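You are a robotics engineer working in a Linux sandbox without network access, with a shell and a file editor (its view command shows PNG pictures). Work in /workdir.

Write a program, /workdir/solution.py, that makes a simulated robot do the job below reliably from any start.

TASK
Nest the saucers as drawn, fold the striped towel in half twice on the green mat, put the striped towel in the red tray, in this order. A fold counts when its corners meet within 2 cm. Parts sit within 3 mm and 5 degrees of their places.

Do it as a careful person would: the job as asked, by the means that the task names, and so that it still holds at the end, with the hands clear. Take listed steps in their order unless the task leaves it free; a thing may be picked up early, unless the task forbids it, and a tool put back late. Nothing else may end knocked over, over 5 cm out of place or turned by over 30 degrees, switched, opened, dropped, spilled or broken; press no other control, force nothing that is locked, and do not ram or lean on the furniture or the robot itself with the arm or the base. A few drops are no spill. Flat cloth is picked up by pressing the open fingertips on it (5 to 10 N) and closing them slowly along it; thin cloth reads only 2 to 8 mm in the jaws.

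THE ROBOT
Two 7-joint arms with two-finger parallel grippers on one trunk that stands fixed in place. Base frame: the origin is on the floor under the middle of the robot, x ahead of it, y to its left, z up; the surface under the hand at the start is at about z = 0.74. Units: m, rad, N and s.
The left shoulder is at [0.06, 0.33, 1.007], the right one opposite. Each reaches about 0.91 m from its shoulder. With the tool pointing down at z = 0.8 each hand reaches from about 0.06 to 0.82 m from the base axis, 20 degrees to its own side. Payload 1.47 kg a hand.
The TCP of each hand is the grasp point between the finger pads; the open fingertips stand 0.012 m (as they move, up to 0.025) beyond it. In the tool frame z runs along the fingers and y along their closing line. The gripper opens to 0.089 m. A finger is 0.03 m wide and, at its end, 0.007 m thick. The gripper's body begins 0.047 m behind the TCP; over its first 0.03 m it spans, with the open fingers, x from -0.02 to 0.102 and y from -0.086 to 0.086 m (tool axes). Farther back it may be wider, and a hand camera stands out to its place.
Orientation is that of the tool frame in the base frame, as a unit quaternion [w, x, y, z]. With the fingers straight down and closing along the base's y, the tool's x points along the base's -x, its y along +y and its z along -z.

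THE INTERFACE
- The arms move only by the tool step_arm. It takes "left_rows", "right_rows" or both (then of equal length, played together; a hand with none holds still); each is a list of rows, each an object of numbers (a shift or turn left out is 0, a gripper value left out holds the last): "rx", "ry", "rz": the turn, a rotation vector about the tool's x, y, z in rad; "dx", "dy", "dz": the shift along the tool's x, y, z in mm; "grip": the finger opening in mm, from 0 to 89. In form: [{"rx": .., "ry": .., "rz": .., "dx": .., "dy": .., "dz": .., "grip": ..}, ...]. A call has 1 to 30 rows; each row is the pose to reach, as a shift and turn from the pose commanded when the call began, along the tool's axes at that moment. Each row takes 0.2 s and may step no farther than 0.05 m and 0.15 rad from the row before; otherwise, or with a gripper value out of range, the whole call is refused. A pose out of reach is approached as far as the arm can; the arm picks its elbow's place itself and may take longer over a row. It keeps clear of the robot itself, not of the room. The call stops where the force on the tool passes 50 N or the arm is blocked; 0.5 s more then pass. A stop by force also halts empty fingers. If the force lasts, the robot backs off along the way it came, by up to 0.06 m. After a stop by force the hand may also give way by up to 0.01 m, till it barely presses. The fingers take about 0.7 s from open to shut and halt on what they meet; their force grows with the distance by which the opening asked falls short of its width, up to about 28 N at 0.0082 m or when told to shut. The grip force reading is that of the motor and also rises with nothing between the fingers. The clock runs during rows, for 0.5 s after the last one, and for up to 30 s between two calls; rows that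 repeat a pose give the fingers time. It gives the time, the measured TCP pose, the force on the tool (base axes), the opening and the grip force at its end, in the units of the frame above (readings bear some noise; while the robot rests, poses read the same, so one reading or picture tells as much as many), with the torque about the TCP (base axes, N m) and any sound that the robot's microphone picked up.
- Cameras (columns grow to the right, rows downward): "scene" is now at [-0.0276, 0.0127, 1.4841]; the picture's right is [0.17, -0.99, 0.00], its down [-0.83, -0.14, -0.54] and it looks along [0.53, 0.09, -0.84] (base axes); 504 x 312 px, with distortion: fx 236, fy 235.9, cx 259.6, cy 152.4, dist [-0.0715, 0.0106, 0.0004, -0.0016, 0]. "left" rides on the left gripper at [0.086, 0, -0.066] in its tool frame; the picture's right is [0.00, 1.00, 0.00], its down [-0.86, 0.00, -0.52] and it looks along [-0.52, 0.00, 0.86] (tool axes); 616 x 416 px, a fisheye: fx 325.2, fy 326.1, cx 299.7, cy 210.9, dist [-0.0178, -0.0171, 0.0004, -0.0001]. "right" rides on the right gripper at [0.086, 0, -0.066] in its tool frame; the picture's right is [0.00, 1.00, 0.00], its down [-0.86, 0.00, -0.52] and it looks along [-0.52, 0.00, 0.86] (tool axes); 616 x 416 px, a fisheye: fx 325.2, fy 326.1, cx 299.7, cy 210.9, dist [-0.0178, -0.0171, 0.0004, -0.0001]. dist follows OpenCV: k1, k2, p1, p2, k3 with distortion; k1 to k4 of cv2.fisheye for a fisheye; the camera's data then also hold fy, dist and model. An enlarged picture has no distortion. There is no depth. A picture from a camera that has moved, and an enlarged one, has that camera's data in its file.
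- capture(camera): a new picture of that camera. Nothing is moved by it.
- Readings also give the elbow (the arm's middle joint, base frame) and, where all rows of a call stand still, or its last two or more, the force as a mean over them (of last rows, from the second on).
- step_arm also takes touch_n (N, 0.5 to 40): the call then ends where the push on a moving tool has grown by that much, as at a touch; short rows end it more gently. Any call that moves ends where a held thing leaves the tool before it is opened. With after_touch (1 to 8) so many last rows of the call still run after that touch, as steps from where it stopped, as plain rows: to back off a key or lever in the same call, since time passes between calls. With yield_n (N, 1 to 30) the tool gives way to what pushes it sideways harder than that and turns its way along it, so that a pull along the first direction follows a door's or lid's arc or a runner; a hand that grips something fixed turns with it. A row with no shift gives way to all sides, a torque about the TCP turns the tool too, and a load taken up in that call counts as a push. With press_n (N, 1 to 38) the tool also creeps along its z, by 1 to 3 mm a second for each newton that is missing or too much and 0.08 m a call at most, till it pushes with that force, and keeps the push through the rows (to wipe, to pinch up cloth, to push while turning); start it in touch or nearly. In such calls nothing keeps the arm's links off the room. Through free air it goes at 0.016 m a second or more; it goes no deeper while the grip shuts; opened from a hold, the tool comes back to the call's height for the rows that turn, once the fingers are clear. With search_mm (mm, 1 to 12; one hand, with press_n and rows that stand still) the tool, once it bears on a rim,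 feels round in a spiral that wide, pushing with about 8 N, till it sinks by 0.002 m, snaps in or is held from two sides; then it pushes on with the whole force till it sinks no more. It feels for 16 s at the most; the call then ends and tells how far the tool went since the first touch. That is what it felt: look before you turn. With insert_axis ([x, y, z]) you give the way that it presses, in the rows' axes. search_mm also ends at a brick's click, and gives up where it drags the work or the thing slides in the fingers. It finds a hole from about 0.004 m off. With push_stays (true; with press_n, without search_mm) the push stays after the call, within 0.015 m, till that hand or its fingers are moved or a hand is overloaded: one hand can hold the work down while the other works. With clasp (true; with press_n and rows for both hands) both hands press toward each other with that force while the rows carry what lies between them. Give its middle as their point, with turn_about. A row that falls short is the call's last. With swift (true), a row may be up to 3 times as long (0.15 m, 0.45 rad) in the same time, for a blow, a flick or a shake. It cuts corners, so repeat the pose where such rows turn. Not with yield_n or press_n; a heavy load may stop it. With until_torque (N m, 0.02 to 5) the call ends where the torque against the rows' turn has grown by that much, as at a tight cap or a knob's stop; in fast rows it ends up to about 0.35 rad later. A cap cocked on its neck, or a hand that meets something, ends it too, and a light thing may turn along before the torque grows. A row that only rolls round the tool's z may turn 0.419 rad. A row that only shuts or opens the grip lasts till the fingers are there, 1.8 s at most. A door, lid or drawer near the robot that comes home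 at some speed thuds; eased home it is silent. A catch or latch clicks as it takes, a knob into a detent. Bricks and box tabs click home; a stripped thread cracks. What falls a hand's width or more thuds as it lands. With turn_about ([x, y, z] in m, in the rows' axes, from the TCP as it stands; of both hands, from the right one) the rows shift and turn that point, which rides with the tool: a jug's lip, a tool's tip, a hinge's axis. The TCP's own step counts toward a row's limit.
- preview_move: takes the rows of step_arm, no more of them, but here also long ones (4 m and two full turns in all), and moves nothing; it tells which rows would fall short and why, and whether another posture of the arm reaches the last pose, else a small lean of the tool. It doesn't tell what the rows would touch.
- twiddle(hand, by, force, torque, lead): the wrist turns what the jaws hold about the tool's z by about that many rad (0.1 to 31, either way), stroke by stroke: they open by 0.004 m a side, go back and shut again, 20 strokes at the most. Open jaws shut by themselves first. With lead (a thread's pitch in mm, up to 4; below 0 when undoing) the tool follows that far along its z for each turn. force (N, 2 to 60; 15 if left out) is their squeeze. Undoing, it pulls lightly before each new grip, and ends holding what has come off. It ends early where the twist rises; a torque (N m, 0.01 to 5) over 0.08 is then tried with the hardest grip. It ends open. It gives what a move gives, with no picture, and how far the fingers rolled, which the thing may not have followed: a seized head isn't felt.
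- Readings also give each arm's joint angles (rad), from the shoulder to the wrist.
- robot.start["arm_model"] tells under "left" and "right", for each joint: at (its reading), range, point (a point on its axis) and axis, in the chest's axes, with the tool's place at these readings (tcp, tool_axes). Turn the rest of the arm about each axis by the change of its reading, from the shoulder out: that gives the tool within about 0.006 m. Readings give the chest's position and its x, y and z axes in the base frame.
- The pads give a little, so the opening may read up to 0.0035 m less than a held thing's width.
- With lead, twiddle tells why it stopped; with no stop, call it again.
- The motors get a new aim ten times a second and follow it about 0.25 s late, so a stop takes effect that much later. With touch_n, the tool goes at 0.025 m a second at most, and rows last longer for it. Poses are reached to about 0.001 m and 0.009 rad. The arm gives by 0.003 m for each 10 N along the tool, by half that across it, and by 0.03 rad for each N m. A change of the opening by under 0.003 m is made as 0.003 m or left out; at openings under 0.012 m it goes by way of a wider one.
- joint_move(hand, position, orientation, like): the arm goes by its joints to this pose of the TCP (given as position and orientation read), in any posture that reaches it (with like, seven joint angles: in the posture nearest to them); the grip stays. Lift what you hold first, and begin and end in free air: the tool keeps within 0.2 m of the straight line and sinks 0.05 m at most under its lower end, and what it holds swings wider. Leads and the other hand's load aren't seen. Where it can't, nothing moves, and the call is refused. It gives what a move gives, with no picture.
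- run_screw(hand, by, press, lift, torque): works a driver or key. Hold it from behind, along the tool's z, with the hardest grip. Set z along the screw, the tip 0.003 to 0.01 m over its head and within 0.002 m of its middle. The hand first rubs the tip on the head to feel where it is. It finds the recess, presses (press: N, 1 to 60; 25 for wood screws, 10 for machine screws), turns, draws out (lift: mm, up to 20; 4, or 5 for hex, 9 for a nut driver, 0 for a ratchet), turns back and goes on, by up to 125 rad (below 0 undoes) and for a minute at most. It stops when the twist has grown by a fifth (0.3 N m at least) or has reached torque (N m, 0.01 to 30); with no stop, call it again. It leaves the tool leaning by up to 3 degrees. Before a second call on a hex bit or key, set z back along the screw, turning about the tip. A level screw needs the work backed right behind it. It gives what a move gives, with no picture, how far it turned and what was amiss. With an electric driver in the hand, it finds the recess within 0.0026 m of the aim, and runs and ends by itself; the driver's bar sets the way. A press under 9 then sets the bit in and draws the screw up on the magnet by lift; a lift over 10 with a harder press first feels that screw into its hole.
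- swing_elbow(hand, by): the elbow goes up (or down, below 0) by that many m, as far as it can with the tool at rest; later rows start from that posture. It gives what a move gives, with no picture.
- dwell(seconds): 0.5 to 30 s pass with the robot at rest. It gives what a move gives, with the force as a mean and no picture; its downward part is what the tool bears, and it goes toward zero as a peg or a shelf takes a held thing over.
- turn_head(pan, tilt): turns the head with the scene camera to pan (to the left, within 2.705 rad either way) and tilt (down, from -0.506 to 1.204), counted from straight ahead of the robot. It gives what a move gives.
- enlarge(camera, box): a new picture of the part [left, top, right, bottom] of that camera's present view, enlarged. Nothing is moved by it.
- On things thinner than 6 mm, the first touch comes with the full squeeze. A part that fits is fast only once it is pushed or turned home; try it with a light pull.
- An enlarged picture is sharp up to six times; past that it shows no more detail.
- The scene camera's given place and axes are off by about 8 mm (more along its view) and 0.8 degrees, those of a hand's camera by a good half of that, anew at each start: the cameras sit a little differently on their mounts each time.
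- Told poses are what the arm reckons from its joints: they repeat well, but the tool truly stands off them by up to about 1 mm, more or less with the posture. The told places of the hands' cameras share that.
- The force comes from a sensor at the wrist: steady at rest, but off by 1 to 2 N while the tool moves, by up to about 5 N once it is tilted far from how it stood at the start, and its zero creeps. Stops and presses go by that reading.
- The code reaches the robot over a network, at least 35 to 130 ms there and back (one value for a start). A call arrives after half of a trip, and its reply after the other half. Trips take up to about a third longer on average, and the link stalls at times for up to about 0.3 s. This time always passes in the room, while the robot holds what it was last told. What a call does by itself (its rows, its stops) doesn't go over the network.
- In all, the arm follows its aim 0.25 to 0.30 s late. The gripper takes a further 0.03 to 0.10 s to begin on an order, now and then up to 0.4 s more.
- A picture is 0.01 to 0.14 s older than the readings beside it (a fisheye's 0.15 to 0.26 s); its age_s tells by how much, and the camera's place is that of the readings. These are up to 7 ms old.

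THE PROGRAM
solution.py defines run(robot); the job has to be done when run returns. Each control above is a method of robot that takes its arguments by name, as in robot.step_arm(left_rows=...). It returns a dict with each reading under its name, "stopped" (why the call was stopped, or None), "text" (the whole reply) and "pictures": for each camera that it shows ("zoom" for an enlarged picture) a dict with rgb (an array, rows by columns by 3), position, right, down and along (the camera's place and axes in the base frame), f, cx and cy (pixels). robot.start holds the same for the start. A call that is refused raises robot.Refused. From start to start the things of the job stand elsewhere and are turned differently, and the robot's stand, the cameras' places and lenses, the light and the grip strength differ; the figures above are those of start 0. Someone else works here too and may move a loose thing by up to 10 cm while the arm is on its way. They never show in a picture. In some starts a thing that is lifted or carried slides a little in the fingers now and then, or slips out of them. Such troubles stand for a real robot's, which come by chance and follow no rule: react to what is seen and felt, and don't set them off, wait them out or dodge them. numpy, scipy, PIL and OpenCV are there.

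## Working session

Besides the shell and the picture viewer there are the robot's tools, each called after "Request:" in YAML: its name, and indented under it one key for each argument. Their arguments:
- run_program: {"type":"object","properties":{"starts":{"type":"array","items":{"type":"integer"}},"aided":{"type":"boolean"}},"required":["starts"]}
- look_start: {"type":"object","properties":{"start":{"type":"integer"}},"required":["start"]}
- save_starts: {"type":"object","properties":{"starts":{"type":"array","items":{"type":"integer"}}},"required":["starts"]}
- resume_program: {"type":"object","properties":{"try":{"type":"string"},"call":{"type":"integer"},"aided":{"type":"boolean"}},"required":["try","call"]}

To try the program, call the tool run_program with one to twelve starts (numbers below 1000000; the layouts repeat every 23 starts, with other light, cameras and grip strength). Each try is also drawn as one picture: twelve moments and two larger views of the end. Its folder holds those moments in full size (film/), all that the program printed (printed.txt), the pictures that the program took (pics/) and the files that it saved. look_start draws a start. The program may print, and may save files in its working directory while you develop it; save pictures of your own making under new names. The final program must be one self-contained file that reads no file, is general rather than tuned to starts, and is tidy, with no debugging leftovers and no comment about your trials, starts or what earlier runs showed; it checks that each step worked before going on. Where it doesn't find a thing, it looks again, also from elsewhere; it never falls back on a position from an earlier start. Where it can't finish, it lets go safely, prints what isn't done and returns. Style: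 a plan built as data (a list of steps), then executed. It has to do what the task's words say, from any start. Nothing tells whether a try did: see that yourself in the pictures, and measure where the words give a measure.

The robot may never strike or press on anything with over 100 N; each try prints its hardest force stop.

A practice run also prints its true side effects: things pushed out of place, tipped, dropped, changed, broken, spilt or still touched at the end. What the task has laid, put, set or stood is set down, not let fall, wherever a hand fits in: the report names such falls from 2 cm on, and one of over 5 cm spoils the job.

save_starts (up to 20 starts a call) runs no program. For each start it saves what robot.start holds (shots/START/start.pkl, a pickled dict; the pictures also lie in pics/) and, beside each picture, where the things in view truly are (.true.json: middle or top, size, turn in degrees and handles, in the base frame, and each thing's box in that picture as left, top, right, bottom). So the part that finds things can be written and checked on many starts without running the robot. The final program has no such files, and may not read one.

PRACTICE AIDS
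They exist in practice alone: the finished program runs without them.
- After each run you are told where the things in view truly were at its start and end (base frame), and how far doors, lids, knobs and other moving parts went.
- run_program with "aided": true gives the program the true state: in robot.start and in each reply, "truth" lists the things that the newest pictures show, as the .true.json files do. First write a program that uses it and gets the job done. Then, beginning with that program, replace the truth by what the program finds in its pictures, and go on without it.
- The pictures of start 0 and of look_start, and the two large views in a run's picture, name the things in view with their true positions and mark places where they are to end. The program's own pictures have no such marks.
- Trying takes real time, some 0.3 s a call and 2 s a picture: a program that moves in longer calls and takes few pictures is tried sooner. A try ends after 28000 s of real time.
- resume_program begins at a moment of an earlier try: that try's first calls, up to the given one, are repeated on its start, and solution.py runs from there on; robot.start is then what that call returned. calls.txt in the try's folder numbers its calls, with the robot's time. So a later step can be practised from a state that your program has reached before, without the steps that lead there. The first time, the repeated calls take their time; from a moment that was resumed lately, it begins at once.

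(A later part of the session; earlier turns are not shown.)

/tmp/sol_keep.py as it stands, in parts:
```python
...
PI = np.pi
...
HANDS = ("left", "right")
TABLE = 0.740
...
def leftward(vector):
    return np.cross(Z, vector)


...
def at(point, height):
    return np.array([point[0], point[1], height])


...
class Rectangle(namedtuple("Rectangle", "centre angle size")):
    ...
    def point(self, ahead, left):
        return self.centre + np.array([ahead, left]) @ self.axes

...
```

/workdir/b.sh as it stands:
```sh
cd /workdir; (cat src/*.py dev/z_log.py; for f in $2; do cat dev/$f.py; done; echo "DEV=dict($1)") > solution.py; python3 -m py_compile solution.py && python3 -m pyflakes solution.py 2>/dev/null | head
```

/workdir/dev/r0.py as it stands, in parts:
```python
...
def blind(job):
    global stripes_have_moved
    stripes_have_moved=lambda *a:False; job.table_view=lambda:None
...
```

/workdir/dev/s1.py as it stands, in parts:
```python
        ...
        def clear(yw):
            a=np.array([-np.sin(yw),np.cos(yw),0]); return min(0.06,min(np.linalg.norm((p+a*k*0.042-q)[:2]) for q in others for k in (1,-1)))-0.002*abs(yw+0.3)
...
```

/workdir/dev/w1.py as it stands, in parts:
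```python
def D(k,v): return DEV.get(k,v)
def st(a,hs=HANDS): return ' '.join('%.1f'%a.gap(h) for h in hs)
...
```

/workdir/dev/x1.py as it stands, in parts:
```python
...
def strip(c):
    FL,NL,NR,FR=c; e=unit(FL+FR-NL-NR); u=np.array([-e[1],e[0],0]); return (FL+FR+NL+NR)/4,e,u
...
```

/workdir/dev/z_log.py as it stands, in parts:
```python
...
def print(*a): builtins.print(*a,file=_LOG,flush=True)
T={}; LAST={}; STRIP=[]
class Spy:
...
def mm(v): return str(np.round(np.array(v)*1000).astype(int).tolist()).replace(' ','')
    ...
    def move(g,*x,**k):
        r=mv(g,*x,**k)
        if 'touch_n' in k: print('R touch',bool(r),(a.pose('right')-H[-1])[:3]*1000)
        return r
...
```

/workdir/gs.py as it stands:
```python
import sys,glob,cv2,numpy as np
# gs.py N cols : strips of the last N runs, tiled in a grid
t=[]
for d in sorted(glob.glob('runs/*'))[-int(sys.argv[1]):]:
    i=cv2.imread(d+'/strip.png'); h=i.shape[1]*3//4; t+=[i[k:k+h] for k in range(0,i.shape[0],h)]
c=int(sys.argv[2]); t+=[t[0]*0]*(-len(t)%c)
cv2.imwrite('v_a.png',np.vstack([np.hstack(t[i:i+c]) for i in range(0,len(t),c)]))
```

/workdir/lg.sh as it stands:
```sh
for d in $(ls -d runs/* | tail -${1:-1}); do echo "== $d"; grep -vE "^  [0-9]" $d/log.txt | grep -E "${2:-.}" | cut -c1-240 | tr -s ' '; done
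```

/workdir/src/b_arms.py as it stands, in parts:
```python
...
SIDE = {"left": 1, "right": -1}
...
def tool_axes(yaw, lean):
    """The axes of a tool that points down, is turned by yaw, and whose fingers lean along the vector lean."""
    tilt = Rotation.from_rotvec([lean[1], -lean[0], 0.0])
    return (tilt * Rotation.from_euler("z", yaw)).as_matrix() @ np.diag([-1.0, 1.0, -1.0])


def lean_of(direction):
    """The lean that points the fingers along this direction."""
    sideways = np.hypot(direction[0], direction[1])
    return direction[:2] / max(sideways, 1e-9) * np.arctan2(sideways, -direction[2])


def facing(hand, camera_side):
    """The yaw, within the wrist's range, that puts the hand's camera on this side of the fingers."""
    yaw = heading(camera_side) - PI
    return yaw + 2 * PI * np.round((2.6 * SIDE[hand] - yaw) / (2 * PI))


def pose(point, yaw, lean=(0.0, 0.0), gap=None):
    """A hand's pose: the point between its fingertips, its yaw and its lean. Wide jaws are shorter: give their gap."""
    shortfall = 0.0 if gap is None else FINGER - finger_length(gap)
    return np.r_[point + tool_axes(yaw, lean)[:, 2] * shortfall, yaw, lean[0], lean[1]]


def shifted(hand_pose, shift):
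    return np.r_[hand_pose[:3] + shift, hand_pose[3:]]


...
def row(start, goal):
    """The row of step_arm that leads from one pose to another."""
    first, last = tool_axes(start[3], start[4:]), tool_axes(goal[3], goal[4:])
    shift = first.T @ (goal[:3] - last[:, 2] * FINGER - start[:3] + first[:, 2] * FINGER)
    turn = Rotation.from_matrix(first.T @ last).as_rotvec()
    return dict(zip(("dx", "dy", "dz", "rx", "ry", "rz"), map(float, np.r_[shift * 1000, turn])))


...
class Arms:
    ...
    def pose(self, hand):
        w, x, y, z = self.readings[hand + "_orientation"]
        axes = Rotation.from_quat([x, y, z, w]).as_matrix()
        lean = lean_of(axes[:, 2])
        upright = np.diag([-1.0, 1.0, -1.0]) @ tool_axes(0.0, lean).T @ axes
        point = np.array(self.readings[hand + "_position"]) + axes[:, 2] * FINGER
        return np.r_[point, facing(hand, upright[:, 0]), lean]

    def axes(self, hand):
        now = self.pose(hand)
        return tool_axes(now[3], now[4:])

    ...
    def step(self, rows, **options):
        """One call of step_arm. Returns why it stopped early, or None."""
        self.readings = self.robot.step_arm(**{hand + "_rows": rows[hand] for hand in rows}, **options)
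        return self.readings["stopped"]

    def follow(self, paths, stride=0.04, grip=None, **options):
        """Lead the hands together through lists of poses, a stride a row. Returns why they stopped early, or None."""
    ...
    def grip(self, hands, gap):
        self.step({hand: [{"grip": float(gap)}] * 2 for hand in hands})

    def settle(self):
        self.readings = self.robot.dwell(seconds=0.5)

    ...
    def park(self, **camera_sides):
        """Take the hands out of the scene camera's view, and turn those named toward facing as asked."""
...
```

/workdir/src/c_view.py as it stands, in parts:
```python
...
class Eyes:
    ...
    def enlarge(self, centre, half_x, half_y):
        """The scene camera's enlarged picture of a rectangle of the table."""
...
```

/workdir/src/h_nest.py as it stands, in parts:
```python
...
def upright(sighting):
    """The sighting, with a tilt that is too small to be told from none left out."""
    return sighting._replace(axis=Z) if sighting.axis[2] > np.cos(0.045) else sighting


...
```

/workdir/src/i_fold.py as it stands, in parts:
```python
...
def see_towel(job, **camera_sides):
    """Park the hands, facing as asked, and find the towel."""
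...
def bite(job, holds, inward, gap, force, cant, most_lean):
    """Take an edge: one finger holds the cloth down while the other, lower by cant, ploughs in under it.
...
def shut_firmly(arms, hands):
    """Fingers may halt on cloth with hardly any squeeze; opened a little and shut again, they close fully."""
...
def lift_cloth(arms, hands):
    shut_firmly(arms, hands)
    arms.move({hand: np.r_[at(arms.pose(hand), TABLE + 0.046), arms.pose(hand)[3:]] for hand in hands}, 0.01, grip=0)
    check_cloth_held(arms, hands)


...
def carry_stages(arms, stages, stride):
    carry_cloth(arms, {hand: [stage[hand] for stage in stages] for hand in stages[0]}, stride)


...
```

```bash
cd /workdir; for f in u1 u3 p4 p5 p6 p7 e44 e45; do echo "#### $f"; cut -c1-260 dev/$f.py | head -24; done
```

```text
#### u1
def main(job):
    a=job.arms; t=see_towel(job,left=Y,right=-Y); blind(job); pairs(job,'start')
    ahead=t.ahead; left=leftward(ahead); G=D('G',[(75,25)]); F=D('F',6)
    holds={"left":(t.far_left+t.near_left)/2-left*D('pi',0.025),"right":(t.far_right+t.near_right)/2+left*D('po',0.02)}
    def spot(h,gap=None): return {k:pose(holds[k]+Z*h,facing(k,left*SIDE[k]),gap=gap) for k in HANDS}
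    for i,(g,to) in enumerate(G):
        if i==0: press_on_towel(job,spot(0.002),g,F)
        else:
            a.move(spot(0.010)); a.grip(HANDS,g); a.move(spot(0.005,g)); a.press(HANDS,F)
        a.step({h:[{'grip':x} for x in closing_gaps(g) if x>=to] for h in HANDS},press_n=F)
        pairs(job,'tent '+st(a)); zoom(job)
    a.move(spot(D('up',0.008)),0.003); pairs(job,'up'); zoom(job)
    for g in D('S',[18,12,0]):
        a.grip(HANDS,g); pairs(job,'sq '+st(a)); zoom(job)
    lift_cloth(a,HANDS); pairs(job,'lifted '+st(a)); zoom(job)
    a.move(spot(0.15),0.015); pairs(job,'hang '+st(a)); zoom(job)
#### u3
def quad(job,tag,fw=X):
    job.eyes.robot.capture(camera='scene'); t=T['striped towel']; c=np.array(t['own_corners'])
    R=np.array([fw,leftward(fw),Z]); print('P',tag,' '.join(n+mm(R@(c[i]-c[0])) for n,i in (('Tb',3),('Bt',1),('Tt',2))),'max %.0f'%(1000*np.linalg.norm(c[:,None]-c[None],axis=2).max())); return c
def fold_ahead(job):
    a=job.arms; t=see_towel(job,left=Y,right=-Y); pairs(job,'start')
    ahead=t.ahead; left=leftward(ahead); g=D('g',75); F=D('F',8); fs=D('fs',0.0225); L=0.15-fs
    holds={"left":(t.far_left+t.near_left)/2-left*D('pi',0.025),"right":(t.far_right+t.near_right)/2+left*D('po',0.02)}
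    fsk={'right':fs,'left':D('fl',fs)}; gk={'right':g,'left':D('gl',g)}
    def spot(k,h,gap): return pose(holds[k]+ahead*(fsk[k]-gap/2000)+Z*h,facing(k,left*SIDE[k]))
    press_on_towel(job,{k:spot(k,0.002,g) for k in HANDS},g,F)
    a.step({k:[dict(row(spot(k,0,g),spot(k,0,max(x,4))),grip=x) for x in closing_gaps(g)] for k in HANDS},press_n=F)
    s=st(a); lift_cloth(a,HANDS); pairs(job,'lifted '+s+' > '+st(a)); zoom(job)
    half=apart(*holds.values())/2; y=max(0.0,job.mat.centre[1]-0.04) if job.mat.centre[1]>-0.02 else job.mat.centre[1]+0.05
    def line(x,h,lean): return {k:pose(np.array([x,y+half*SIDE[k],TABLE+h]),facing(k,Y*SIDE[k]),(-lean,0.0)) for k in HANDS}
    x0=max(job.mat.centre[0]-0.18,0.35); dr=D('drag',0.03); ln=D('lean',0.6)
    carry_stages(a,[{k:spot(k,0.09,4) for k in HANDS},{k:spot(k,L+0.03,4) for k in HANDS},line(x0,L+0.03,0)],0.015); quad(job,'hang')
    carry_stages(a,[line(x0+0.01,L,0),line(x0+L,D('ze',0.014)+0.01,ln),line(x0+L+dr,D('ze',0.014),ln)],0.012); quad(job,'laid')
    a.grip(HANDS,20); a.draw_back(HANDS,0.07); quad(job,'fold2')
def stroke(job):
    a=job.arms; a.park(); c=quad(job,'before'); shot(job,c[0]+[0.05,0.06,0],0.09,0.12)
    for i in range(D('n',2)):
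        need=at(c[[0,1,3]].mean(0)-c[2],0)
        if np.linalg.norm(need)<0.006: break
        p=at(c[2]+X*0.02+Y*0.025,TABLE+0.012); yaw=facing('right',-Y)
#### p4
def zoom(job,h='right'):
    job.arms.settle(); p=job.eyes.robot.enlarge(camera=h,box=[170,170,430,365])['pictures']['zoom']; STRIP.append(np.asarray(p['rgb']))
def pairs(job,tag):
    job.eyes.robot.capture(camera='scene'); t=T['striped towel']; c=np.array(t['own_corners']); d=np.linalg.norm(c[:,None]-c[None],axis=2).max()*1000
    print('W',tag,'F',mm(c[3]-c[0]),'N',mm(c[2]-c[1]),'NL-FL',mm(c[1]-c[0]),'max %.0f'%d if d<100 else ''); return c
def fold_edge(job):
    a=job.arms; t=see_towel(job,left=Y,right=-Y); pairs(job,'start'); blind(job)
    ahead=level(t.far_right-t.near_right); left=leftward(ahead); sg=DEV.get('sg',1)
    c0,c1=(t.near_right,t.far_right)[::sg]; fw=ahead*sg
    yaws={"left":facing("left",left),"right":facing("right",-left)}; dp=DEV.get('dp',0.022)
    bite(job,{"left":(c0+fw*(dp+0.005)+left*0.170,yaws["left"]),"right":(c0+fw*dp+left*0.022,yaws["right"])},fw,DEV.get('g',45),DEV.get('F',7),DEV.get('cant',0.0025),0.15)
    s=st(a); zoom(job); pairs(job,'bitten '+s); lift_cloth(a,HANDS); zoom(job); pairs(job,'lifted '+st(a))
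    starts={h:at(a.pose(h),TABLE) for h in HANDS}
    spans={h:(c1-starts[h])@fw-short for h,short in (("left",0.022),("right",0.018))}
    def arc(stages): return {h:[pose(starts[h]+fw*(sh*spans[h]+more)+Z*z,yaws[h],fw*lean) for sh,more,z,lean in stages] for h in HANDS}
    carry_cloth(a,arc([(0,0.04,0.085,0.0),(0.5,0.0,0.10,-0.1),(1,-0.05,0.075,-0.28),(1,-0.01,0.032,-0.4),(1,0.0,0.014,-0.4)]),0.012); pairs(job,'down'); zoom(job)
    a.grip(HANDS,30); a.follow(arc([(1,0.005,0.014,0.0),(1,0.055,0.014,0.1)]),0.008); a.park(left=X); c=pairs(job,'released'); shot(job,c[0]+[-0.07*sg,0.1,0])
def main(job):
    try: fold_edge(job)
    except Trouble as t: print('W',t)
#### p5
def sweep(job,back):
    a=job.arms; P={h:a.pose(h) for h in HANDS}; a.grip(HANDS,DEV.get('sg',26))
    def stg(d,z,lean): return {h:pose(at(P[h][:3]+back*d,TABLE+z),P[h][3],-back*lean) for h in HANDS}
    z=DEV.get('sz',0.016)
    a.follow({h:[s[h] for s in (stg(0.02,z,0.15),stg(0.06,z,0.0))] for h in HANDS},0.008); pairs(job,'swept'); zoom(job)
def tow(job):
    arms=job.arms; towel=see_towel(job,left=X); tray=see_tray(job); blind(job); pairs(job,'start'); shot(job,towel.centre)
    side=level(towel.far_left-towel.far_right); ahead=-leftward(side)
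    corner=towel.near_left; forward=level(side*0.21-ahead*0.15); d=DEV.get('d',0.04)
    bite(job,{"left":(corner-forward*d,facing("left",-leftward(forward)))},-forward,d*1000+15,9,0.005,0.18); zoom(job,'left'); pairs(job,'bitten '+st(arms,['left']))
    lift_cloth(arms,["left"]); zoom(job,'left'); pairs(job,'lifted '+st(arms,['left']))
    head=at(arms.pose("left"),TABLE); H=DEV.get('H',0.07)
    way=[head+level(forward+Y)*0.04,tray.point(-0.19,-0.135),tray.point(0.06,0.04)]
    path=[pose(at(p,TABLE+H),facing("left",-leftward(f)),-f*0.2) for p,f in towing_path(head,head-forward*0.14,way)]
    last=pose(at(tray.point(0.085,0.055),TABLE+0.025),path[-1][3],path[-1][4:]*2)
    for part in np.array_split(np.array(path+[last]),5):
        carry_cloth(arms,{"left":list(part)},0.02); pairs(job,'tow',part[-1][3]-path[0][3]); shot(job,arms.pose('left')[:3]-[0.04,0.04,0],0.2,0.25)
    arms.grip(["left"],22); arms.draw_back(["left"],0.08); arms.park(); pairs(job,'end',-PI/2); shot(job,tray.centre,0.15,0.15)
def main(job):
    if DEV.get('sweep',1): sweep(job,-X)
    tow(job)
#### p6
def main(job):
    arms=job.arms; blind(job); tray=Rectangle(at(job.mat.point(0.2,0.375),TRAY_RIM),job.mat.angle,TRAY_SIZE); pairs(job,'start')
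    head=at(arms.pose("left"),TABLE); H=DEV['H']; y0=arms.pose('left')[3]; forward=leftward(-along(y0)); g=level(tray.point(0.21,0.15)-tray.centre)
    end=tray.point(0.078,0.06)
    def P(p,z,f,lean=0.0): return pose(at(p,TABLE+z),facing('left',-leftward(f)),-f*lean)
    S=[[P(head-forward*0.02,0.15,forward),P(head-forward*0.12,H,forward)],[P(end-g*0.2,H,g)],[P(end-g*0.19,0.23,g)],[P(end-g*0.1,0.14,g,0.2)],[P(end,0.025,g,0.45)]]
    for part in S:
        carry_cloth(arms,{"left":list(part)},0.015); pairs(job,'tow',part[-1][3]-y0); shot(job,arms.pose('left')[:3]+[0.04,0.0,0],0.2,0.25)
    arms.grip(["left"],22); arms.draw_back(["left"],0.08); arms.park(); pairs(job,'end',-PI/2); shot(job,tray.centre,0.15,0.15)
#### p7
def main(job):
    a=job.arms; t=see_towel(job,left=Y,right=-Y); blind(job)
    ahead=t.ahead; left=leftward(ahead)
    holds={"left":(t.far_left+t.near_left)/2-left*0.025,"right":(t.far_right+t.near_right)/2+left*0.02}
    def line(f,h,gap=None): return {k:pose(holds[k]+ahead*f+Z*h,facing(k,left*SIDE[k]),(0,0),gap) for k in HANDS}
    for G,F,dx in DEV['tr']:
        for i,(g,to) in enumerate(G):
            if i==0: press_on_towel(job,line(dx,0.002),g,F)
            else: a.move(line(dx,0.010)); a.grip(HANDS,g); a.move(line(dx,0.005,g)); a.press(HANDS,F); zoom(job)
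            a.step({h:[{'grip':x} for x in closing_gaps(g) if x>=to] for h in HANDS},press_n=F)
        s=st(a); shut_firmly(a,HANDS); zoom(job); print('P',G,F,dx,s,'>',st(a))
        for g,to in G[::-1]:
            if to: a.move(line(dx,0.016,86)); a.grip(HANDS,to); a.move(line(dx,0.008,to)); a.press(HANDS,F)
            a.step({h:[{'grip':float(x)} for x in np.arange(max(to,15)+6,g+1,6)]+[{'grip':float(g)}] for h in HANDS},press_n=F)
        a.rise(HANDS,TABLE+0.05)
#### e44
EX=np.array([1.,0,0]); EY=np.array([0,1.,0])
def carry(x,v,ims):
    c=rel2(x,'packet'); m=mat(x); h='left'; K=c.mean(0); t=x.T['striped towel']; C=np.array(t['corners'])
    rt=C[np.argsort(C[:,1])[:2]]; rt=rt[np.argsort(rt[:,0])]; u=unit(rt[0]-rt[1]); e=np.cross(u,UP); o=at(K,0.74)
    o=o+e*min((c-o)@e)
    def snap(t=None):
        ims.append(x.zoom(h,[160,90,440,314] if t=='up' else [60,0,540,384])['rgb'])
        if t:
            x.cap('scene'); c=np.array(x.T['striped towel']['own_corners']); print('NOTE',t,np.round((c-c[0])*1000).astype(int).tolist(),'max',round(1000*np.linalg.norm(c[:,None]-c[None],axis=2).max()))
    yw=yaw_cam(h,-u); p=o+u*v['t']/1000
    x.go({h:(at(p,0.95),yw)})
    plough2(x,{h:(p+e*v['d']/1000,yw)},e,v['d']+v['gap'],v['F'],t2=v['t2'],tmax=v['tm']); snap('up')
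    c=np.array(x.T['striped towel']['own_corners'])
    if np.ptp(c[:,2])>0.03: return
    P=x.pos(h)+x.R(h)[:,2]*0.024; T=np.array(x.T['linen tray']['top']); goal=T-EY*0.075+EX*(0.075-v['t']/1000); y1=yaw_cam(h,EX)
    def pose(px,py,z,a,yw): return {h:reach(h,np.array([px,py,0.74+z]),yw,EY*a,out=EX)}
    H=0.245; Y0=goal[1]+v['run']/1000
    poly(x,pose,[(P[0],P[1],P[2]-0.74,v['tm']*0.8,yw),(P[0],P[1]+0.06,0.14,0,yw),(P[0],P[1]+0.15,H,0,yw)],step=0.015); snap('hang')
    poly(x,pose,[(P[0],P[1]+0.15,H,0,yw),(goal[0],Y0,H,0.0,y1)],step=0.025); snap('over')
    poly(x,pose,[(goal[0],Y0,H,0.0,y1),(goal[0],Y0-0.005,0.195,0.0,y1),(goal[0],goal[1]+0.065,0.10,0.3,y1),(goal[0],goal[1],0.02,0.5,y1)],step=0.01); snap('down')
    x.call('open',left_rows=[{'grip':25}]*2); x.go({h:(x.pos(h)-x.R(h)[:,2]*0.08,)},step=0.02)
    snap('free'); print('NOTE in tray',np.round((np.array(x.T['striped towel']['corners'])-T)*1000).astype(int).tolist())
def main(robot):
    v=dict(t=60,d=26,gap=20,F=7,t2=2.5,run=180)
#### e45
EX=np.array([1.,0,0]); EY=np.array([0,1.,0])
def carry(x,v,ims):
    c=rel2(x,'packet'); m=mat(x); h='left'; K=c.mean(0); t=x.T['striped towel']; C=np.array(t['corners'])
    rt=C[np.argsort(C[:,1])[:2]]; rt=rt[np.argsort(rt[:,0])]; u=unit(rt[0]-rt[1]); e=np.cross(u,UP); o=at(K,0.74)
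    o=o+e*min((c-o)@e); c0=c.copy()
    def snap(t='s'):
        ims.append(x.zoom(h,[215,170,385,306])['rgb'])
        c=np.array(x.T['striped towel']['own_corners']); print('NOTE',t,np.round((c-at(c0[0],0.74))*1000).astype(int).tolist(),'max',round(1000*np.linalg.norm(c[:,None]-c[None],axis=2).max()),x.st[h+'_position'],x.st[h+'_opening'])
    yw=yaw_cam(h,-u); p=o+u*v['t']/1000
    x.go({h:(at(p,0.95),yw)})
    plough2(x,{h:(p+e*v['d']/1000,yw)},e,v['d']+v['gap'],v['F'],t2=v['t2'],tmax=v['tm'],stages=4,snap=snap)
def main(robot):
    v=dict(t=22,d=26,gap=20,F=7,t2=8,tm=0.25)
    k=int(np.argmin(np.abs(np.array(V['T'])-robot.start['time']))); v.update(V['S'][k]); print('NOTE',V['S'][k])
    x=X(robot); x.cap('scene'); ims=[]
    try: carry(x,v,ims)
    finally:
        ims=[cv2.resize((255*(i/255.)**0.7).astype(np.uint8),(260,208),interpolation=cv2.INTER_AREA) for i in ims]; ims+=[ims[0]*0]*(-len(ims)%2); n=len(ims)//2
        cv2.imwrite('strip.png',np.hstack([np.vstack(ims[:n]),np.vstack(ims[n:])])[...,::-1])
```

```bash
cd /workdir; ls runs | tail -75 | tr '\n' ' '; echo; for d in $(grep -l "released F" runs/*/log.txt); do echo "== $d $(tail -1 $(dirname $d)/solution.py 2>/dev/null | sed 's/.*}//' )"; grep -E "^W (start|bitten|lifted|down|released)" $d | cut -c1-110; done 2>/dev/null | head -70
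```

```text
095_start14 095_start24 096_start11 096_start13 096_start15 096_start16 096_start24 097_start24 098_start24 099_start24 100_start10 100_start16 100_start2 100_start20 100_start24 100_start7 101_start10 102_start2 103_start2 104_start2 105_start2 106_start10 107_start2 108_start2 109_start2 110_start2 111_start16 112_start10 113_start10 114_start10 115_start10 116_start16 116_start2 117_start2 118_start2 119_start2 120_start2 121_start2 122_start2 123_start2 124_start2 125_start2 126_start2 127_start2 128_start2 129_start2 130_start2 131_start2 132_start2 133_start2 134_start2 135_start2 136_start2 137_start2 138_start2 139_start2 140_start2 141_start2 142_start2 143_start2 144_start2 145_start2 146_start2 147_start2 148_start2 149_start2 150_start2 151_start2 152_start2 153_start0 153_start1 153_start17 153_start19 153_start8 153_start9 
== runs/107_start2/log.txt )
== runs/113_start10/log.txt )
W start FL [125,-116] FR [-5,-4,5] NR [-301,-5,4] NL [-299,2,2] max 301 top 15
W lifted 8.4/14 2.3/28 > 2.1/28 2.3/28 FL [119,-112] FR [-40,-7,5] NR [-255,-10,3] NL [-269,-1,9] max 269 top 
W released FL [80,-48] FR [-75,-63,6] NR [-81,-62,0] NL [-129,94,0] max 166 top 35
== runs/115_start10/log.txt )
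W start FL [125,-116] FR [-5,-4,5] NR [-301,-5,4] NL [-299,2,2] max 301 top 15
W lifted 9.2/27 4.0/28 > 8.8/26 4.0/28 FL [78,-116] FR [-14,-8,5] NR [-211,-5,4] NL [-211,2,2] max 211 top 72
W released FL [45,-118] FR [-15,-8,7] NR [-8,0,-1] NL [-1,10,-1] max 24 top 38
== runs/119_start2/log.txt ,g=64)
W start FL [133,-151] FR [-3,-4,5] NR [-301,-10,3] NL [-297,-7,0] max 301 top 15
W lifted 10.5/21 10.9/20 > 9.6/20 4.0/5 FL [115,-146] FR [-26,-14,3] NR [-234,-20,3] NL [-237,-12,0] max 237 t
W released FL [56,-140] FR [-16,-23,9] NR [-18,-20,0] NL [-11,-5,1] max 29 top 22
== runs/120_start2/log.txt ,sg=-1)
W start F [-3,-4,5] N [-4,-3,3] NL-FL [-297,-7,0] 
W bitten 7.7/20 7.1/7 F [-2,-4,6] N [-2,-4,3] NL-FL [-285,-7,1] 
W lifted 2.5/10 1.9/22 F [-17,3,53] N [2,-4,3] NL-FL [-295,-7,0] 
W down F [-171,-63,24] N [2,-4,3] NL-FL [-176,-65,-2] 
W released F [-166,-54,-19] N [1,-5,2] NL-FL [-117,-59,-19] 
== runs/121_start2/log.txt ,G=[(44,24),(86,0)])
W start F [-3,-4,5] N [-4,-3,3] NR-FR [-298,-6,-2]  top 15
W lifted 4.0/8 4.0/22 F [-12,-8,4] N [4,-8,3] NR-FR [-180,-3,-1]  top 81
W released F [-13,-10,8] N [-13,-14,-1] NR-FR [-11,0,-8] max 26 top 47
```

```bash
cd /workdir; for d in $(grep -l "^W tent" runs/*/log.txt); do echo "== $d $(tail -1 $(dirname $d)/solution.py 2>/dev/null | sed 's/.*}//' )"; grep -E "^W (start|tent|up|sq|lifted|hang)" $d | cut -c1-110; done 2>/dev/null | head -40; python3 - <<'E'
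import cv2,glob,numpy as np,subprocess
ds=[l.rsplit('/',1)[0] for l in subprocess.getoutput('grep -l "^W tent" runs/*/log.txt').split()]
rows=[]
for d in ds[:2]:
    i=cv2.imread(d+'/strip.png'); h=i.shape[1]*3//4; t=[i[k:k+h] for k in range(0,i.shape[0],h)][1:6]; t+=[t[0]*0]*(5-len(t)); rows.append(np.hstack(t))
cv2.imwrite('v_a.png',np.vstack(rows))
E
```

```text
== runs/129_start2/log.txt )
W tent F [-9,-6,5] N [-2,-5,3] NR-FR [-278,-4,-2]  top 26
W tent F [-11,-6,5] N [-2,-4,3] NR-FR [-230,-3,-2]  top 35
W tent F [-11,-8,5] N [-1,-5,3] NR-FR [-181,0,-2]  top 37
== runs/130_start2/log.txt )
W tent F [-5,-5,5] N [-4,-1,5] NR-FR [-295,8,14]  top 27
== runs/131_start2/log.txt )
W tent F [-5,-6,5] N [-4,-7,3] NR-FR [-295,-2,-2]  top 15
W lifted 24.5/0 1.5/22 > 24.5/0 1.5/22 F [-4,-6,5] N [7,1,53] NR-FR [-285,3,49]  top 55
== runs/132_start2/log.txt ,ir=0.04,g=(68,38),to=0.025)
W tent F [-7,-6,5] N [-5,-3,5] NR-FR [-295,22,0]  top 22
W lifted 24.5/0 1.9/22 > 24.5/0 1.9/22 F [-8,-8,5] N [-1,-4,54] NR-FR [-285,1,49]  top 58
== runs/133_start2/log.txt ,dict(turn=0.5),dict(lean=0.35),dict(turn=-0.5),dict(g=(75,45),turn=0.5,lean=0.6)])
W tent {} F [-6,-6,5] N [-4,-4,3] NR-FR [-297,10,-2]  top 17
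W tent {'turn': 0.5} F [-8,-6,5] N [-6,-1,3] NR-FR [-297,19,-2]  top 22
== runs/136_start2/log.txt ,dict(to=0.03),dict(lean=0.15,S=[(0.004,0),(0.012,0.006),(0.018,0.016)]),dict(to=0.03,S=[(0.008,0),(0.018,0.004),(0.024,0.01)]),dict(ir=0.028)])
W tent {} F [-6,-1,5] N [-5,-3,2] NR-FR [-298,17,-3]  top 18
W tent {'to': 0.03} F [-7,-1,5] N [-7,-4,3] NR-FR [-297,26,-2]  top 20
W tent {'lean': 0.15, 'S': [(0.004, 0), (0.012, 0.006), (0.018, 0.016)]} F [-8,-2,5] N [-8,-6,2] NR-FR [-298,7
W tent {'to': 0.03, 'S': [(0.008, 0), (0.018, 0.004), (0.024, 0.01)]} F [-9,-3,5] N [-5,13,3] NR-FR [-294,35,-
W tent {'ir': 0.028} F [-12,-3,5] N [-11,7,2] NR-FR [-297,8,-3]  top 24
== runs/138_start2/log.txt ,dict(g=(45,31)),dict(g=(75,51))])
W tent {} F [-4,1,5] N [-4,-4,3] NR-FR [-278,-4,-2]  top 22
W tent {'g': (45, 31)} F [-6,-1,5] N [-4,-6,3] NR-FR [-271,-3,-2]  top 17
W tent {'g': (75, 51)} F [-3,-3,5] N [0,-10,2] NR-FR [-268,-4,-3]  top 21
```

View /workdir/v_a.png

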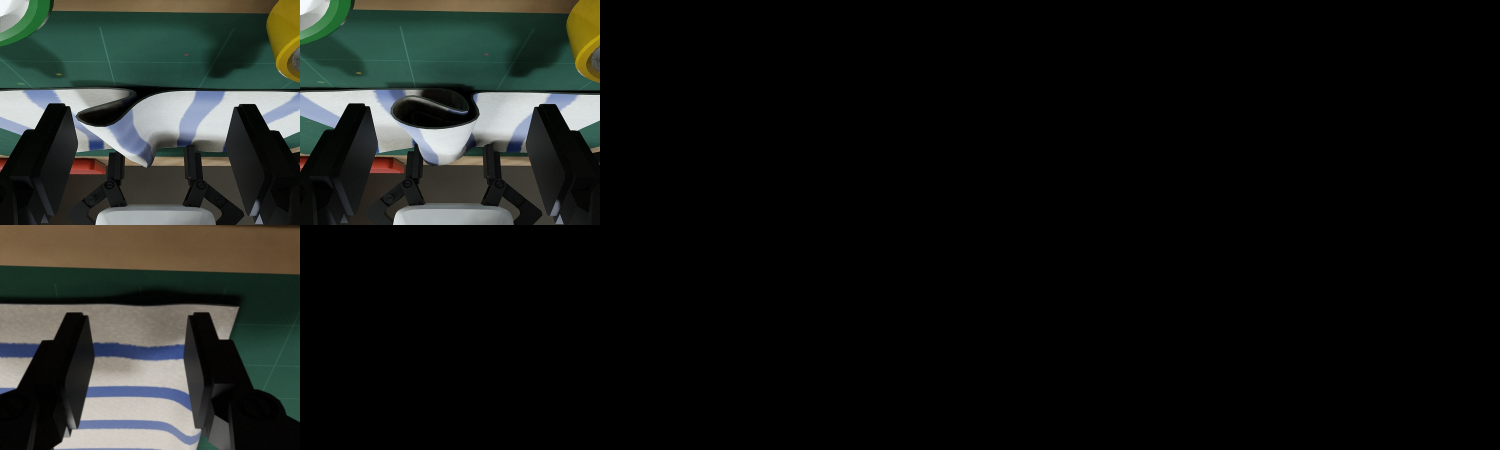

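```bash
cd /workdir; sed -n '/^class Eyes/,/^# ---/p' src/c_view.py | head -70; cat > dev/v1.py <<'E'
def cs(job,tag,ref):
    job.eyes.robot.capture(camera='scene'); t=T['striped towel']; c=np.array(t['own_corners'])
    print('P',tag,'Bn',mm(c[1]-ref),'T-B',mm(c[2]-c[1]),'| Bf',mm(c[0]-ref),'T-B',mm(c[3]-c[0])); return c
def full(job,h='right',box=(100,60,500,360)):
    job.arms.settle(); STRIP.append(np.asarray(job.eyes.robot.enlarge(camera=h,box=list(box))['pictures']['zoom']['rgb']))
def main(job):
    a=job.arms; t=see_towel(job,left=X,right=-Y); blind(job); STRIP.clear()
    ahead=t.ahead; left=leftward(ahead); ref=at(t.near_right,TABLE); cs(job,'start',ref); d=D('d',0.028); print('P ref',mm(ref))
    yaw=facing('left',ahead); p=t.near_left+ahead*0.022-left*d
    bite(job,{'left':(p,yaw)},-left,d*1000+16,9,0.005,0.18); lift_cloth(a,['left']); cs(job,'lifted '+st(a,['left']),ref)
    try: a.move({'right':pose(ref-ahead*0.02+left*0.0+Z*0.1,facing('right',-left),ahead*0.3)},grip=40); a.move({'right':pose(ref-ahead*0.03+left*0.02+Z*0.02,facing('right',-left),ahead*D('tilt',0.8))})
    except Trouble as e: print('P',e)
    print('P right',a.pose('right')*[1000,1000,1000,57,57,57],a.readings['right_joint angles'])
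    for f,l,h in D('S',[(0,0,0.08),(0,-0.02,0.12),(0,-0.06,0.16),(0,-0.12,0.2),(0,-0.12,0.24)]):
        a.move({'left':pose(at(p+ahead*f+left*l,TABLE+h),yaw)},0.012); cs(job,'%s'%((f,l,h),),ref); full(job); STRIP.append(job.eyes.enlarge(ref+ahead*0.1+left*0.1+Z*0.05,0.17,0.17).rgb)
E
sh b.sh "$(cat dev/m2.txt)" "r0 v1"
```

```text
class Eyes:
    """The cameras, with what has been learnt about their mounts."""

    def __init__(self, robot):
        self.robot = robot
        self.mounts = {camera: np.zeros(6) for camera in ("scene",) + HANDS}
        self.head = None

    def look(self, camera):
        picture = self.robot.capture(camera=camera)["pictures"][camera]
        body = np.array([picture["right"], picture["down"], picture["along"]]).T
        view = View(camera, picture, body, self.mounts[camera])
        if camera == "scene":
            self.head = view
        return view

    def aim_head(self, point):
        self.robot.turn_head(pan=float(np.clip(heading(point), -1.0, 1.0)),
                             tilt=float(np.clip(np.arctan2(0.74, np.hypot(point[0], point[1]) + 0.03), 0.5, 1.15)))
        return self.look("scene")

    def enlarge(self, centre, half_x, half_y):
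        """The scene camera's enlarged picture of a rectangle of the table."""
        corners = [centre + X * i * half_x + Y * j * half_y for i in (-1, 1) for j in (-1, 1)]
        pixels = self.head.remount(self.mounts["scene"]).project(corners)
        size = np.array(self.head.rgb.shape[1::-1])
        box = np.r_[np.clip(pixels.min(0), 0, size - 40), np.clip(pixels.max(0), 40, size)]
        picture = self.robot.enlarge(camera="scene", box=[int(side) for side in box])["pictures"]["zoom"]
        return View("scene", picture, self.head.body, self.mounts["scene"])
```

Request:
resume_program:
  try: "135_start2"
  call: 77
  aided: true

```text
start 2: the program ran to its end; ended at 185 s after 41 calls; force stops 0; side effects: brush towel is still touched; picture: runs/154_start2/film.png
truly, at the start (base frame, m): blue mixing saucer middle [0.295, -0.347, 0.755], turned -71.0 degrees; green mixing saucer middle [0.503, -0.18, 0.755], turned 83.0 degrees; yellow mixing saucer middle [0.405, -0.156, 0.755], turned 110.0 degrees; orange mixing saucer middle [0.593, -0.335, 0.755], turned 157.0 degrees; red mixing saucer middle [0.43, -0.354, 0.755], turned -104.0 degrees; saucer lid middle [0.279, -0.161, 0.759], turned 6.0 degrees; striped towel middle [0.371, 0.467, 0.732], its own corners [[0.49, 0.613, 0.635], [0.198, 0.625, 0.682], [0.258, 0.246, 0.742], [0.553, 0.295, 0.744]], 86% lying open; green mat top [0.475, 0.1, 0.74], turned -90.0 degrees; linen tray top [0.675, 0.475, 0.744], turned -90.0 degrees; saucer board middle [0.475, -0.255, 0.743], turned -90.0 degrees; saucer stand middle [0.605, -0.207, 0.753], turned -90.0 degrees; red tray middle [0.675, 0.475, 0.752], turned -90.0 degrees
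truly, at the end (base frame, m): blue mixing saucer middle [0.295, -0.347, 0.755], turned -71.0 degrees; green mixing saucer middle [0.503, -0.18, 0.755], turned 83.0 degrees; yellow mixing saucer middle [0.405, -0.156, 0.755], turned 110.0 degrees; orange mixing saucer middle [0.593, -0.335, 0.755], turned 157.0 degrees; red mixing saucer middle [0.43, -0.354, 0.755], turned -104.0 degrees; saucer lid middle [0.279, -0.161, 0.759], turned 6.0 degrees; striped towel middle [0.395, 0.052, 0.834], its own corners [[0.523, 0.06, 0.741], [0.32, 0.09, 0.79], [0.309, 0.071, 0.789], [0.517, 0.05, 0.746]], 18% lying open; linen tray top [0.675, 0.475, 0.744], turned -90.0 degrees; saucer board middle [0.475, -0.255, 0.743], turned -90.0 degrees; saucer stand middle [0.605, -0.207, 0.753], turned -90.0 degrees
```

```bash
cd /workdir; sh lg.sh 1 "^(P|END|CRASH|  +#)"; python3 gs.py 1 4
```

```text
== runs/154_start2
P start Bn [6,7,1] T-B [-5,-4,3] | Bf [301,6,1] T-B [-3,1,5]
P ref [323,-17,740]
P lifted 2.5/22 Bn [5,5,1] T-B [-5,-4,3] | Bf [302,9,1] T-B [-3,1,5]
P right [ 292.9 2.2 760.4 -267.9 45.7 0.8] [-0.318, -1.11, 2.0, 2.644, 0.974, 0.236, 2.454]
P (0, 0, 0.08) Bn [-6,19,1] T-B [-5,-4,2] | Bf [294,18,1] T-B [-6,0,5]
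P (0, -0.02, 0.12) Bn [-11,36,1] T-B [-6,-4,2] | Bf [289,30,1] T-B [-9,-1,5]
P (0, -0.06, 0.16) Bn [-12,44,1] T-B [-5,-4,2] | Bf [283,52,1] T-B [-11,-5,6]
P (0, -0.12, 0.2) Bn [-6,71,6] T-B [-4,-9,1] | Bf [254,83,1] T-B [-6,-10,6]
P (0, -0.12, 0.24) Bn [-6,99,49] T-B [-9,-12,1] | Bf [200,77,1] T-B [-6,-10,5]
```

View /workdir/v_a.png

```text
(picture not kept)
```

```bash
cd /workdir; cat > dev/v2.py <<'E'
def cs(job,tag,ref):
    job.eyes.robot.capture(camera='scene'); t=T['striped towel']; c=np.array(t['own_corners']); d=1000*np.linalg.norm(c[:,None]-c[None],axis=2).max()
    print('P',tag,'Bn',mm(c[1]-ref),'T-B',mm(c[2]-c[1]),'| Bf',mm(c[0]-ref),'T-B',mm(c[3]-c[0]),'max %.0f'%d if d<100 else ''); return c
def full(job,h='right',box=(150,130,450,355)):
    job.arms.settle(); STRIP.append(np.asarray(job.eyes.robot.enlarge(camera=h,box=list(box))['pictures']['zoom']['rgb']))
def spatula(hand,tip,inward,tilt,gap):
    """Pose with the lower finger's tip at this point."""
    normal=inward*np.cos(tilt)+Z*np.sin(tilt)
    return pose(tip+normal*(gap/2000+0.007),facing(hand,-Y*SIDE[hand]*-1 if False else leftward(inward)*SIDE[hand]),inward*tilt,gap)
def main(job):
    a=job.arms; t=see_towel(job,left=X,right=-Y); blind(job); STRIP.clear()
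    ahead=t.ahead; left=leftward(ahead); ref=at(t.near_right,TABLE); cs(job,'start',ref); d=D('d',0.028)
    yaw=facing('left',ahead); p=t.near_left+ahead*0.022-left*d; tilt=D('tilt',0.85); G=D('G',60)
    bite(job,{'left':(p,yaw)},-left,d*1000+16,9,0.005,0.18); lift_cloth(a,['left'])
    def A(f,l,h,lean=0.0): return pose(at(p+ahead*f+left*l,TABLE+h),yaw,ahead*lean)
    def B(f,l,h,gap=G,tl=tilt): return spatula('right',ref+ahead*f+left*l+Z*h,ahead,tl,gap)
    H=D('H',0.10); l0=D('l0',0.10); l1=D('l1',0.05); dp=D('dp',0.02)
    a.move({'left':A(0,-0.02,H)},0.012); c=cs(job,'raised '+st(a,['left']),ref)
    a.move({'right':B(-0.04,0.03,0.08,tl=0.4)},grip=G); a.follow({'right':[B(-0.05,0.05,0.02),B(-0.04,l0,0.002)]},0.02); full(job)
    a.move({'right':B(dp,l0,0.002)},0.01); cs(job,'in',ref); full(job)
    a.move({'right':B(dp,l1,0.002)},0.01); cs(job,'slid',ref); full(job)
    a.move({'left':A(0,0.0,0.04),'right':B(dp+0.003,l1-0.008,0.003)},0.01); cs(job,'lowered',ref); full(job)
    first=a.pose('right'); a.step({'right':[dict(row(first,B(dp+0.003,l1-0.008,0.003,max(g,4))),grip=float(g)) for g in list(np.arange(G-8,10,-8))+[0,0]]})
    shut_firmly(a,['right']); c=cs(job,'shut '+st(a),ref); full(job); print('P tip',mm(a.pose('right')[:3]-ref),a.readings['right_ft_force'])
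    e=D('e',0.022); R=0.15-e; y=(a.pose('right')[:3]-ref)@left; end=R-D('short',0.005)
    def arc(f,h,lean,la): return {'left':A(0.15-0.022+f,0.0,h+0.005,la),'right':pose(ref+ahead*(0.15+f)+left*y+Z*h,facing('right',-left),ahead*lean)}
    ln=D('lean',-0.4); la=D('la',-0.5)
    carry_stages(a,[arc(-R*0.9,R*0.4,tilt*0.8,0),arc(-R*0.65,R*0.72,tilt*0.6,0),arc(-R*0.3,R*0.92,0.25,0)],0.012); cs(job,'up '+st(a),ref); STRIP.append(job.eyes.enlarge(ref+ahead*0.15+left*0.1+Z*0.03,0.17,0.17).rgb)
    carry_stages(a,[arc(R*0.2,R*0.92,0,la*0.3),arc(end*0.7,R*0.6,ln*0.7,la*0.7),arc(end,D('ze',0.014),ln,la)],0.012); cs(job,'laid '+st(a),ref); full(job)
    a.grip(HANDS,25); a.follow({h:[shifted(a.pose(h),ahead*0.01+Z*0.025),shifted(a.pose(h),ahead*0.02+Z*0.07)] for h in HANDS},0.012)
    a.park(); cs(job,'end',ref); STRIP.append(job.eyes.enlarge(ref+ahead*0.22+left*0.1,0.1,0.13).rgb)
E
sh b.sh "$(cat dev/m2.txt)" "r0 v2"
```

```text
(no output)
```

Request:
resume_program:
  try: "135_start2"
  call: 77
  aided: true

```text
start 2: the program ran to its end; ended at 171 s after 16 calls; force stops 0; side effects: brush towel is still touched; picture: runs/155_start2/film.png
truly, at the start (base frame, m): blue mixing saucer middle [0.295, -0.347, 0.755], turned -71.0 degrees; green mixing saucer middle [0.503, -0.18, 0.755], turned 83.0 degrees; yellow mixing saucer middle [0.405, -0.156, 0.755], turned 110.0 degrees; orange mixing saucer middle [0.593, -0.335, 0.755], turned 157.0 degrees; red mixing saucer middle [0.43, -0.354, 0.755], turned -104.0 degrees; saucer lid middle [0.279, -0.161, 0.759], turned 6.0 degrees; striped towel middle [0.371, 0.467, 0.732], its own corners [[0.49, 0.613, 0.635], [0.198, 0.625, 0.682], [0.258, 0.246, 0.742], [0.553, 0.295, 0.744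]], 86% lying open; green mat top [0.475, 0.1, 0.74], turned -90.0 degrees; linen tray top [0.675, 0.475, 0.744], turned -90.0 degrees; saucer board middle [0.475, -0.255, 0.743], turned -90.0 degrees; saucer stand middle [0.605, -0.207, 0.753], turned -90.0 degrees; red tray middle [0.675, 0.475, 0.752], turned -90.0 degrees
truly, at the end (base frame, m): blue mixing saucer middle [0.295, -0.347, 0.755], turned -71.0 degrees; green mixing saucer middle [0.503, -0.18, 0.755], turned 83.0 degrees; yellow mixing saucer middle [0.405, -0.156, 0.755], turned 110.0 degrees; orange mixing saucer middle [0.593, -0.335, 0.755], turned 157.0 degrees; red mixing saucer middle [0.43, -0.354, 0.755], turned -104.0 degrees; saucer lid middle [0.279, -0.161, 0.759], turned 6.0 degrees; striped towel middle [0.458, 0.091, 0.76], its own corners [[0.619, 0.007, 0.741], [0.318, -0.003, 0.741], [0.313, -0.007, 0.743], [0.611, 0.005, 0.746]], 46% lying open; green mat top [0.475, 0.1, 0.74], turned -90.0 degrees; linen tray top [0.675, 0.475, 0.744], turned -90.0 degrees; saucer board middle [0.475, -0.255, 0.743], turned -90.0 degrees; saucer stand middle [0.605, -0.207, 0.753], turned -90.0 degrees
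```

```bash
cd /workdir; sh lg.sh 1 "^(P|END|CRASH|  +#)"; python3 gs.py 1 4
```

```text
== runs/155_start2
P start Bn [6,7,1] T-B [-5,-4,3] | Bf [301,6,1] T-B [-3,1,5] 
P raised 2.5/22 Bn [-5,14,1] T-B [-5,-4,2] | Bf [296,23,1] T-B [-8,-1,5] 
 # 16 right hand out of reach, approached as far as the arm can: row 6 (row 6: the arm would meet the robot's body; short by 0.013 m and 0.0 rad)
CRASH ['File "solution.py", line 1368, in run', 'File "solution.py", line 1404, in main', 'File "solution.py", line 186, in follow'] <run_path>.Trouble: the right hand does not get to [0.3 0.1 0.8][ WARN:0@0.011] global loadsave.cpp:275 findDecoder imread_('runs/155_start2/strip.png'): can't open/read file: check file path/integrity
Traceback (most recent call last):
  File "/workdir/gs.py", line 5, in <module>
    i=cv2.imread(d+'/strip.png'); h=i.shape[1]*3//4; t+=[i[k:k+h] for k in range(0,i.shape[0],h)]
                                    ^^^^^^^
AttributeError: 'NoneType' object has no attribute 'shape'
```

View /workdir/v_a.png

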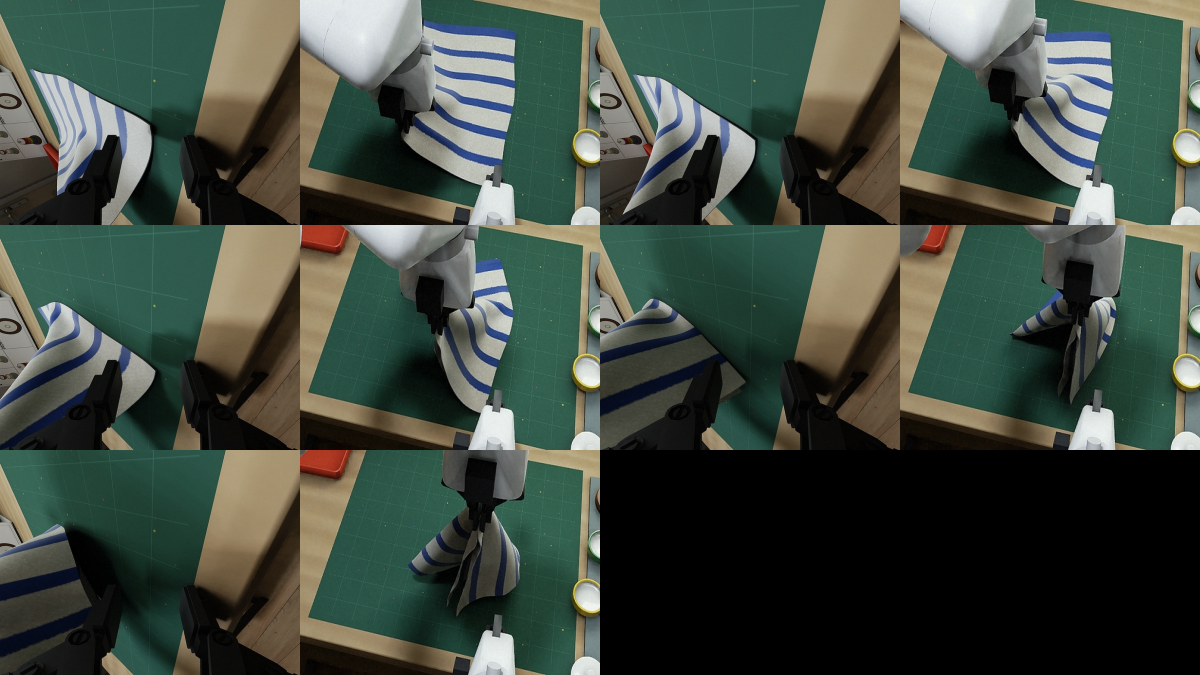

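```bash
cd /workdir; python3 - <<'E'
s=open('dev/v2.py').read()
s=s.replace("facing(hand,-Y*SIDE[hand]*-1 if False else leftward(inward)*SIDE[hand])","facing(hand,leftward(inward)*SIDE[hand])")
s=s.replace("def main(job):","""def pose_from(hand,point,axes):
    lean=lean_of(axes[:,2]); upright=np.diag([-1.0,1.0,-1.0])@tool_axes(0.0,lean).T@axes
    return np.r_[point,facing(hand,upright[:,0]),lean]
def flipped(hand,point,pointing,hinge,angle):
    cam=leftward(pointing)*SIDE[hand]
    return pose_from(hand,point,Rotation.from_rotvec(hinge*angle).as_matrix()@np.array([cam,np.cross(pointing,cam),pointing]).T)
def main(job):""")
s=s.replace("ref+ahead*f+left*l+Z*h,ahead,tl,gap)","ref+ahead*f+left*l+Z*h,pt,tl,gap)")
s=s.replace("    def A(f","    psi=D('psi',0.45); pt=ahead*np.cos(psi)+left*np.sin(psi)\n    def A(f")
s=s.replace("pose(ref+ahead*(0.15+f)+left*y+Z*h,facing('right',-left),ahead*lean)}","flipped('right',ref+ahead*(0.15+f)+left*y+Z*h,pt,left,PI/2-lean)}")
open('dev/v2.py','w').write(s)
E
cat > t.sh <<'E'
cd /workdir; sh lg.sh 1 "^(P|END|CRASH|  +#)"; rm -f v_a.png; python3 gs.py 1 ${1:-4} 2>/dev/null
E
sh b.sh "$(cat dev/m2.txt)" "r0 v2"
```

```text
(no output)
```

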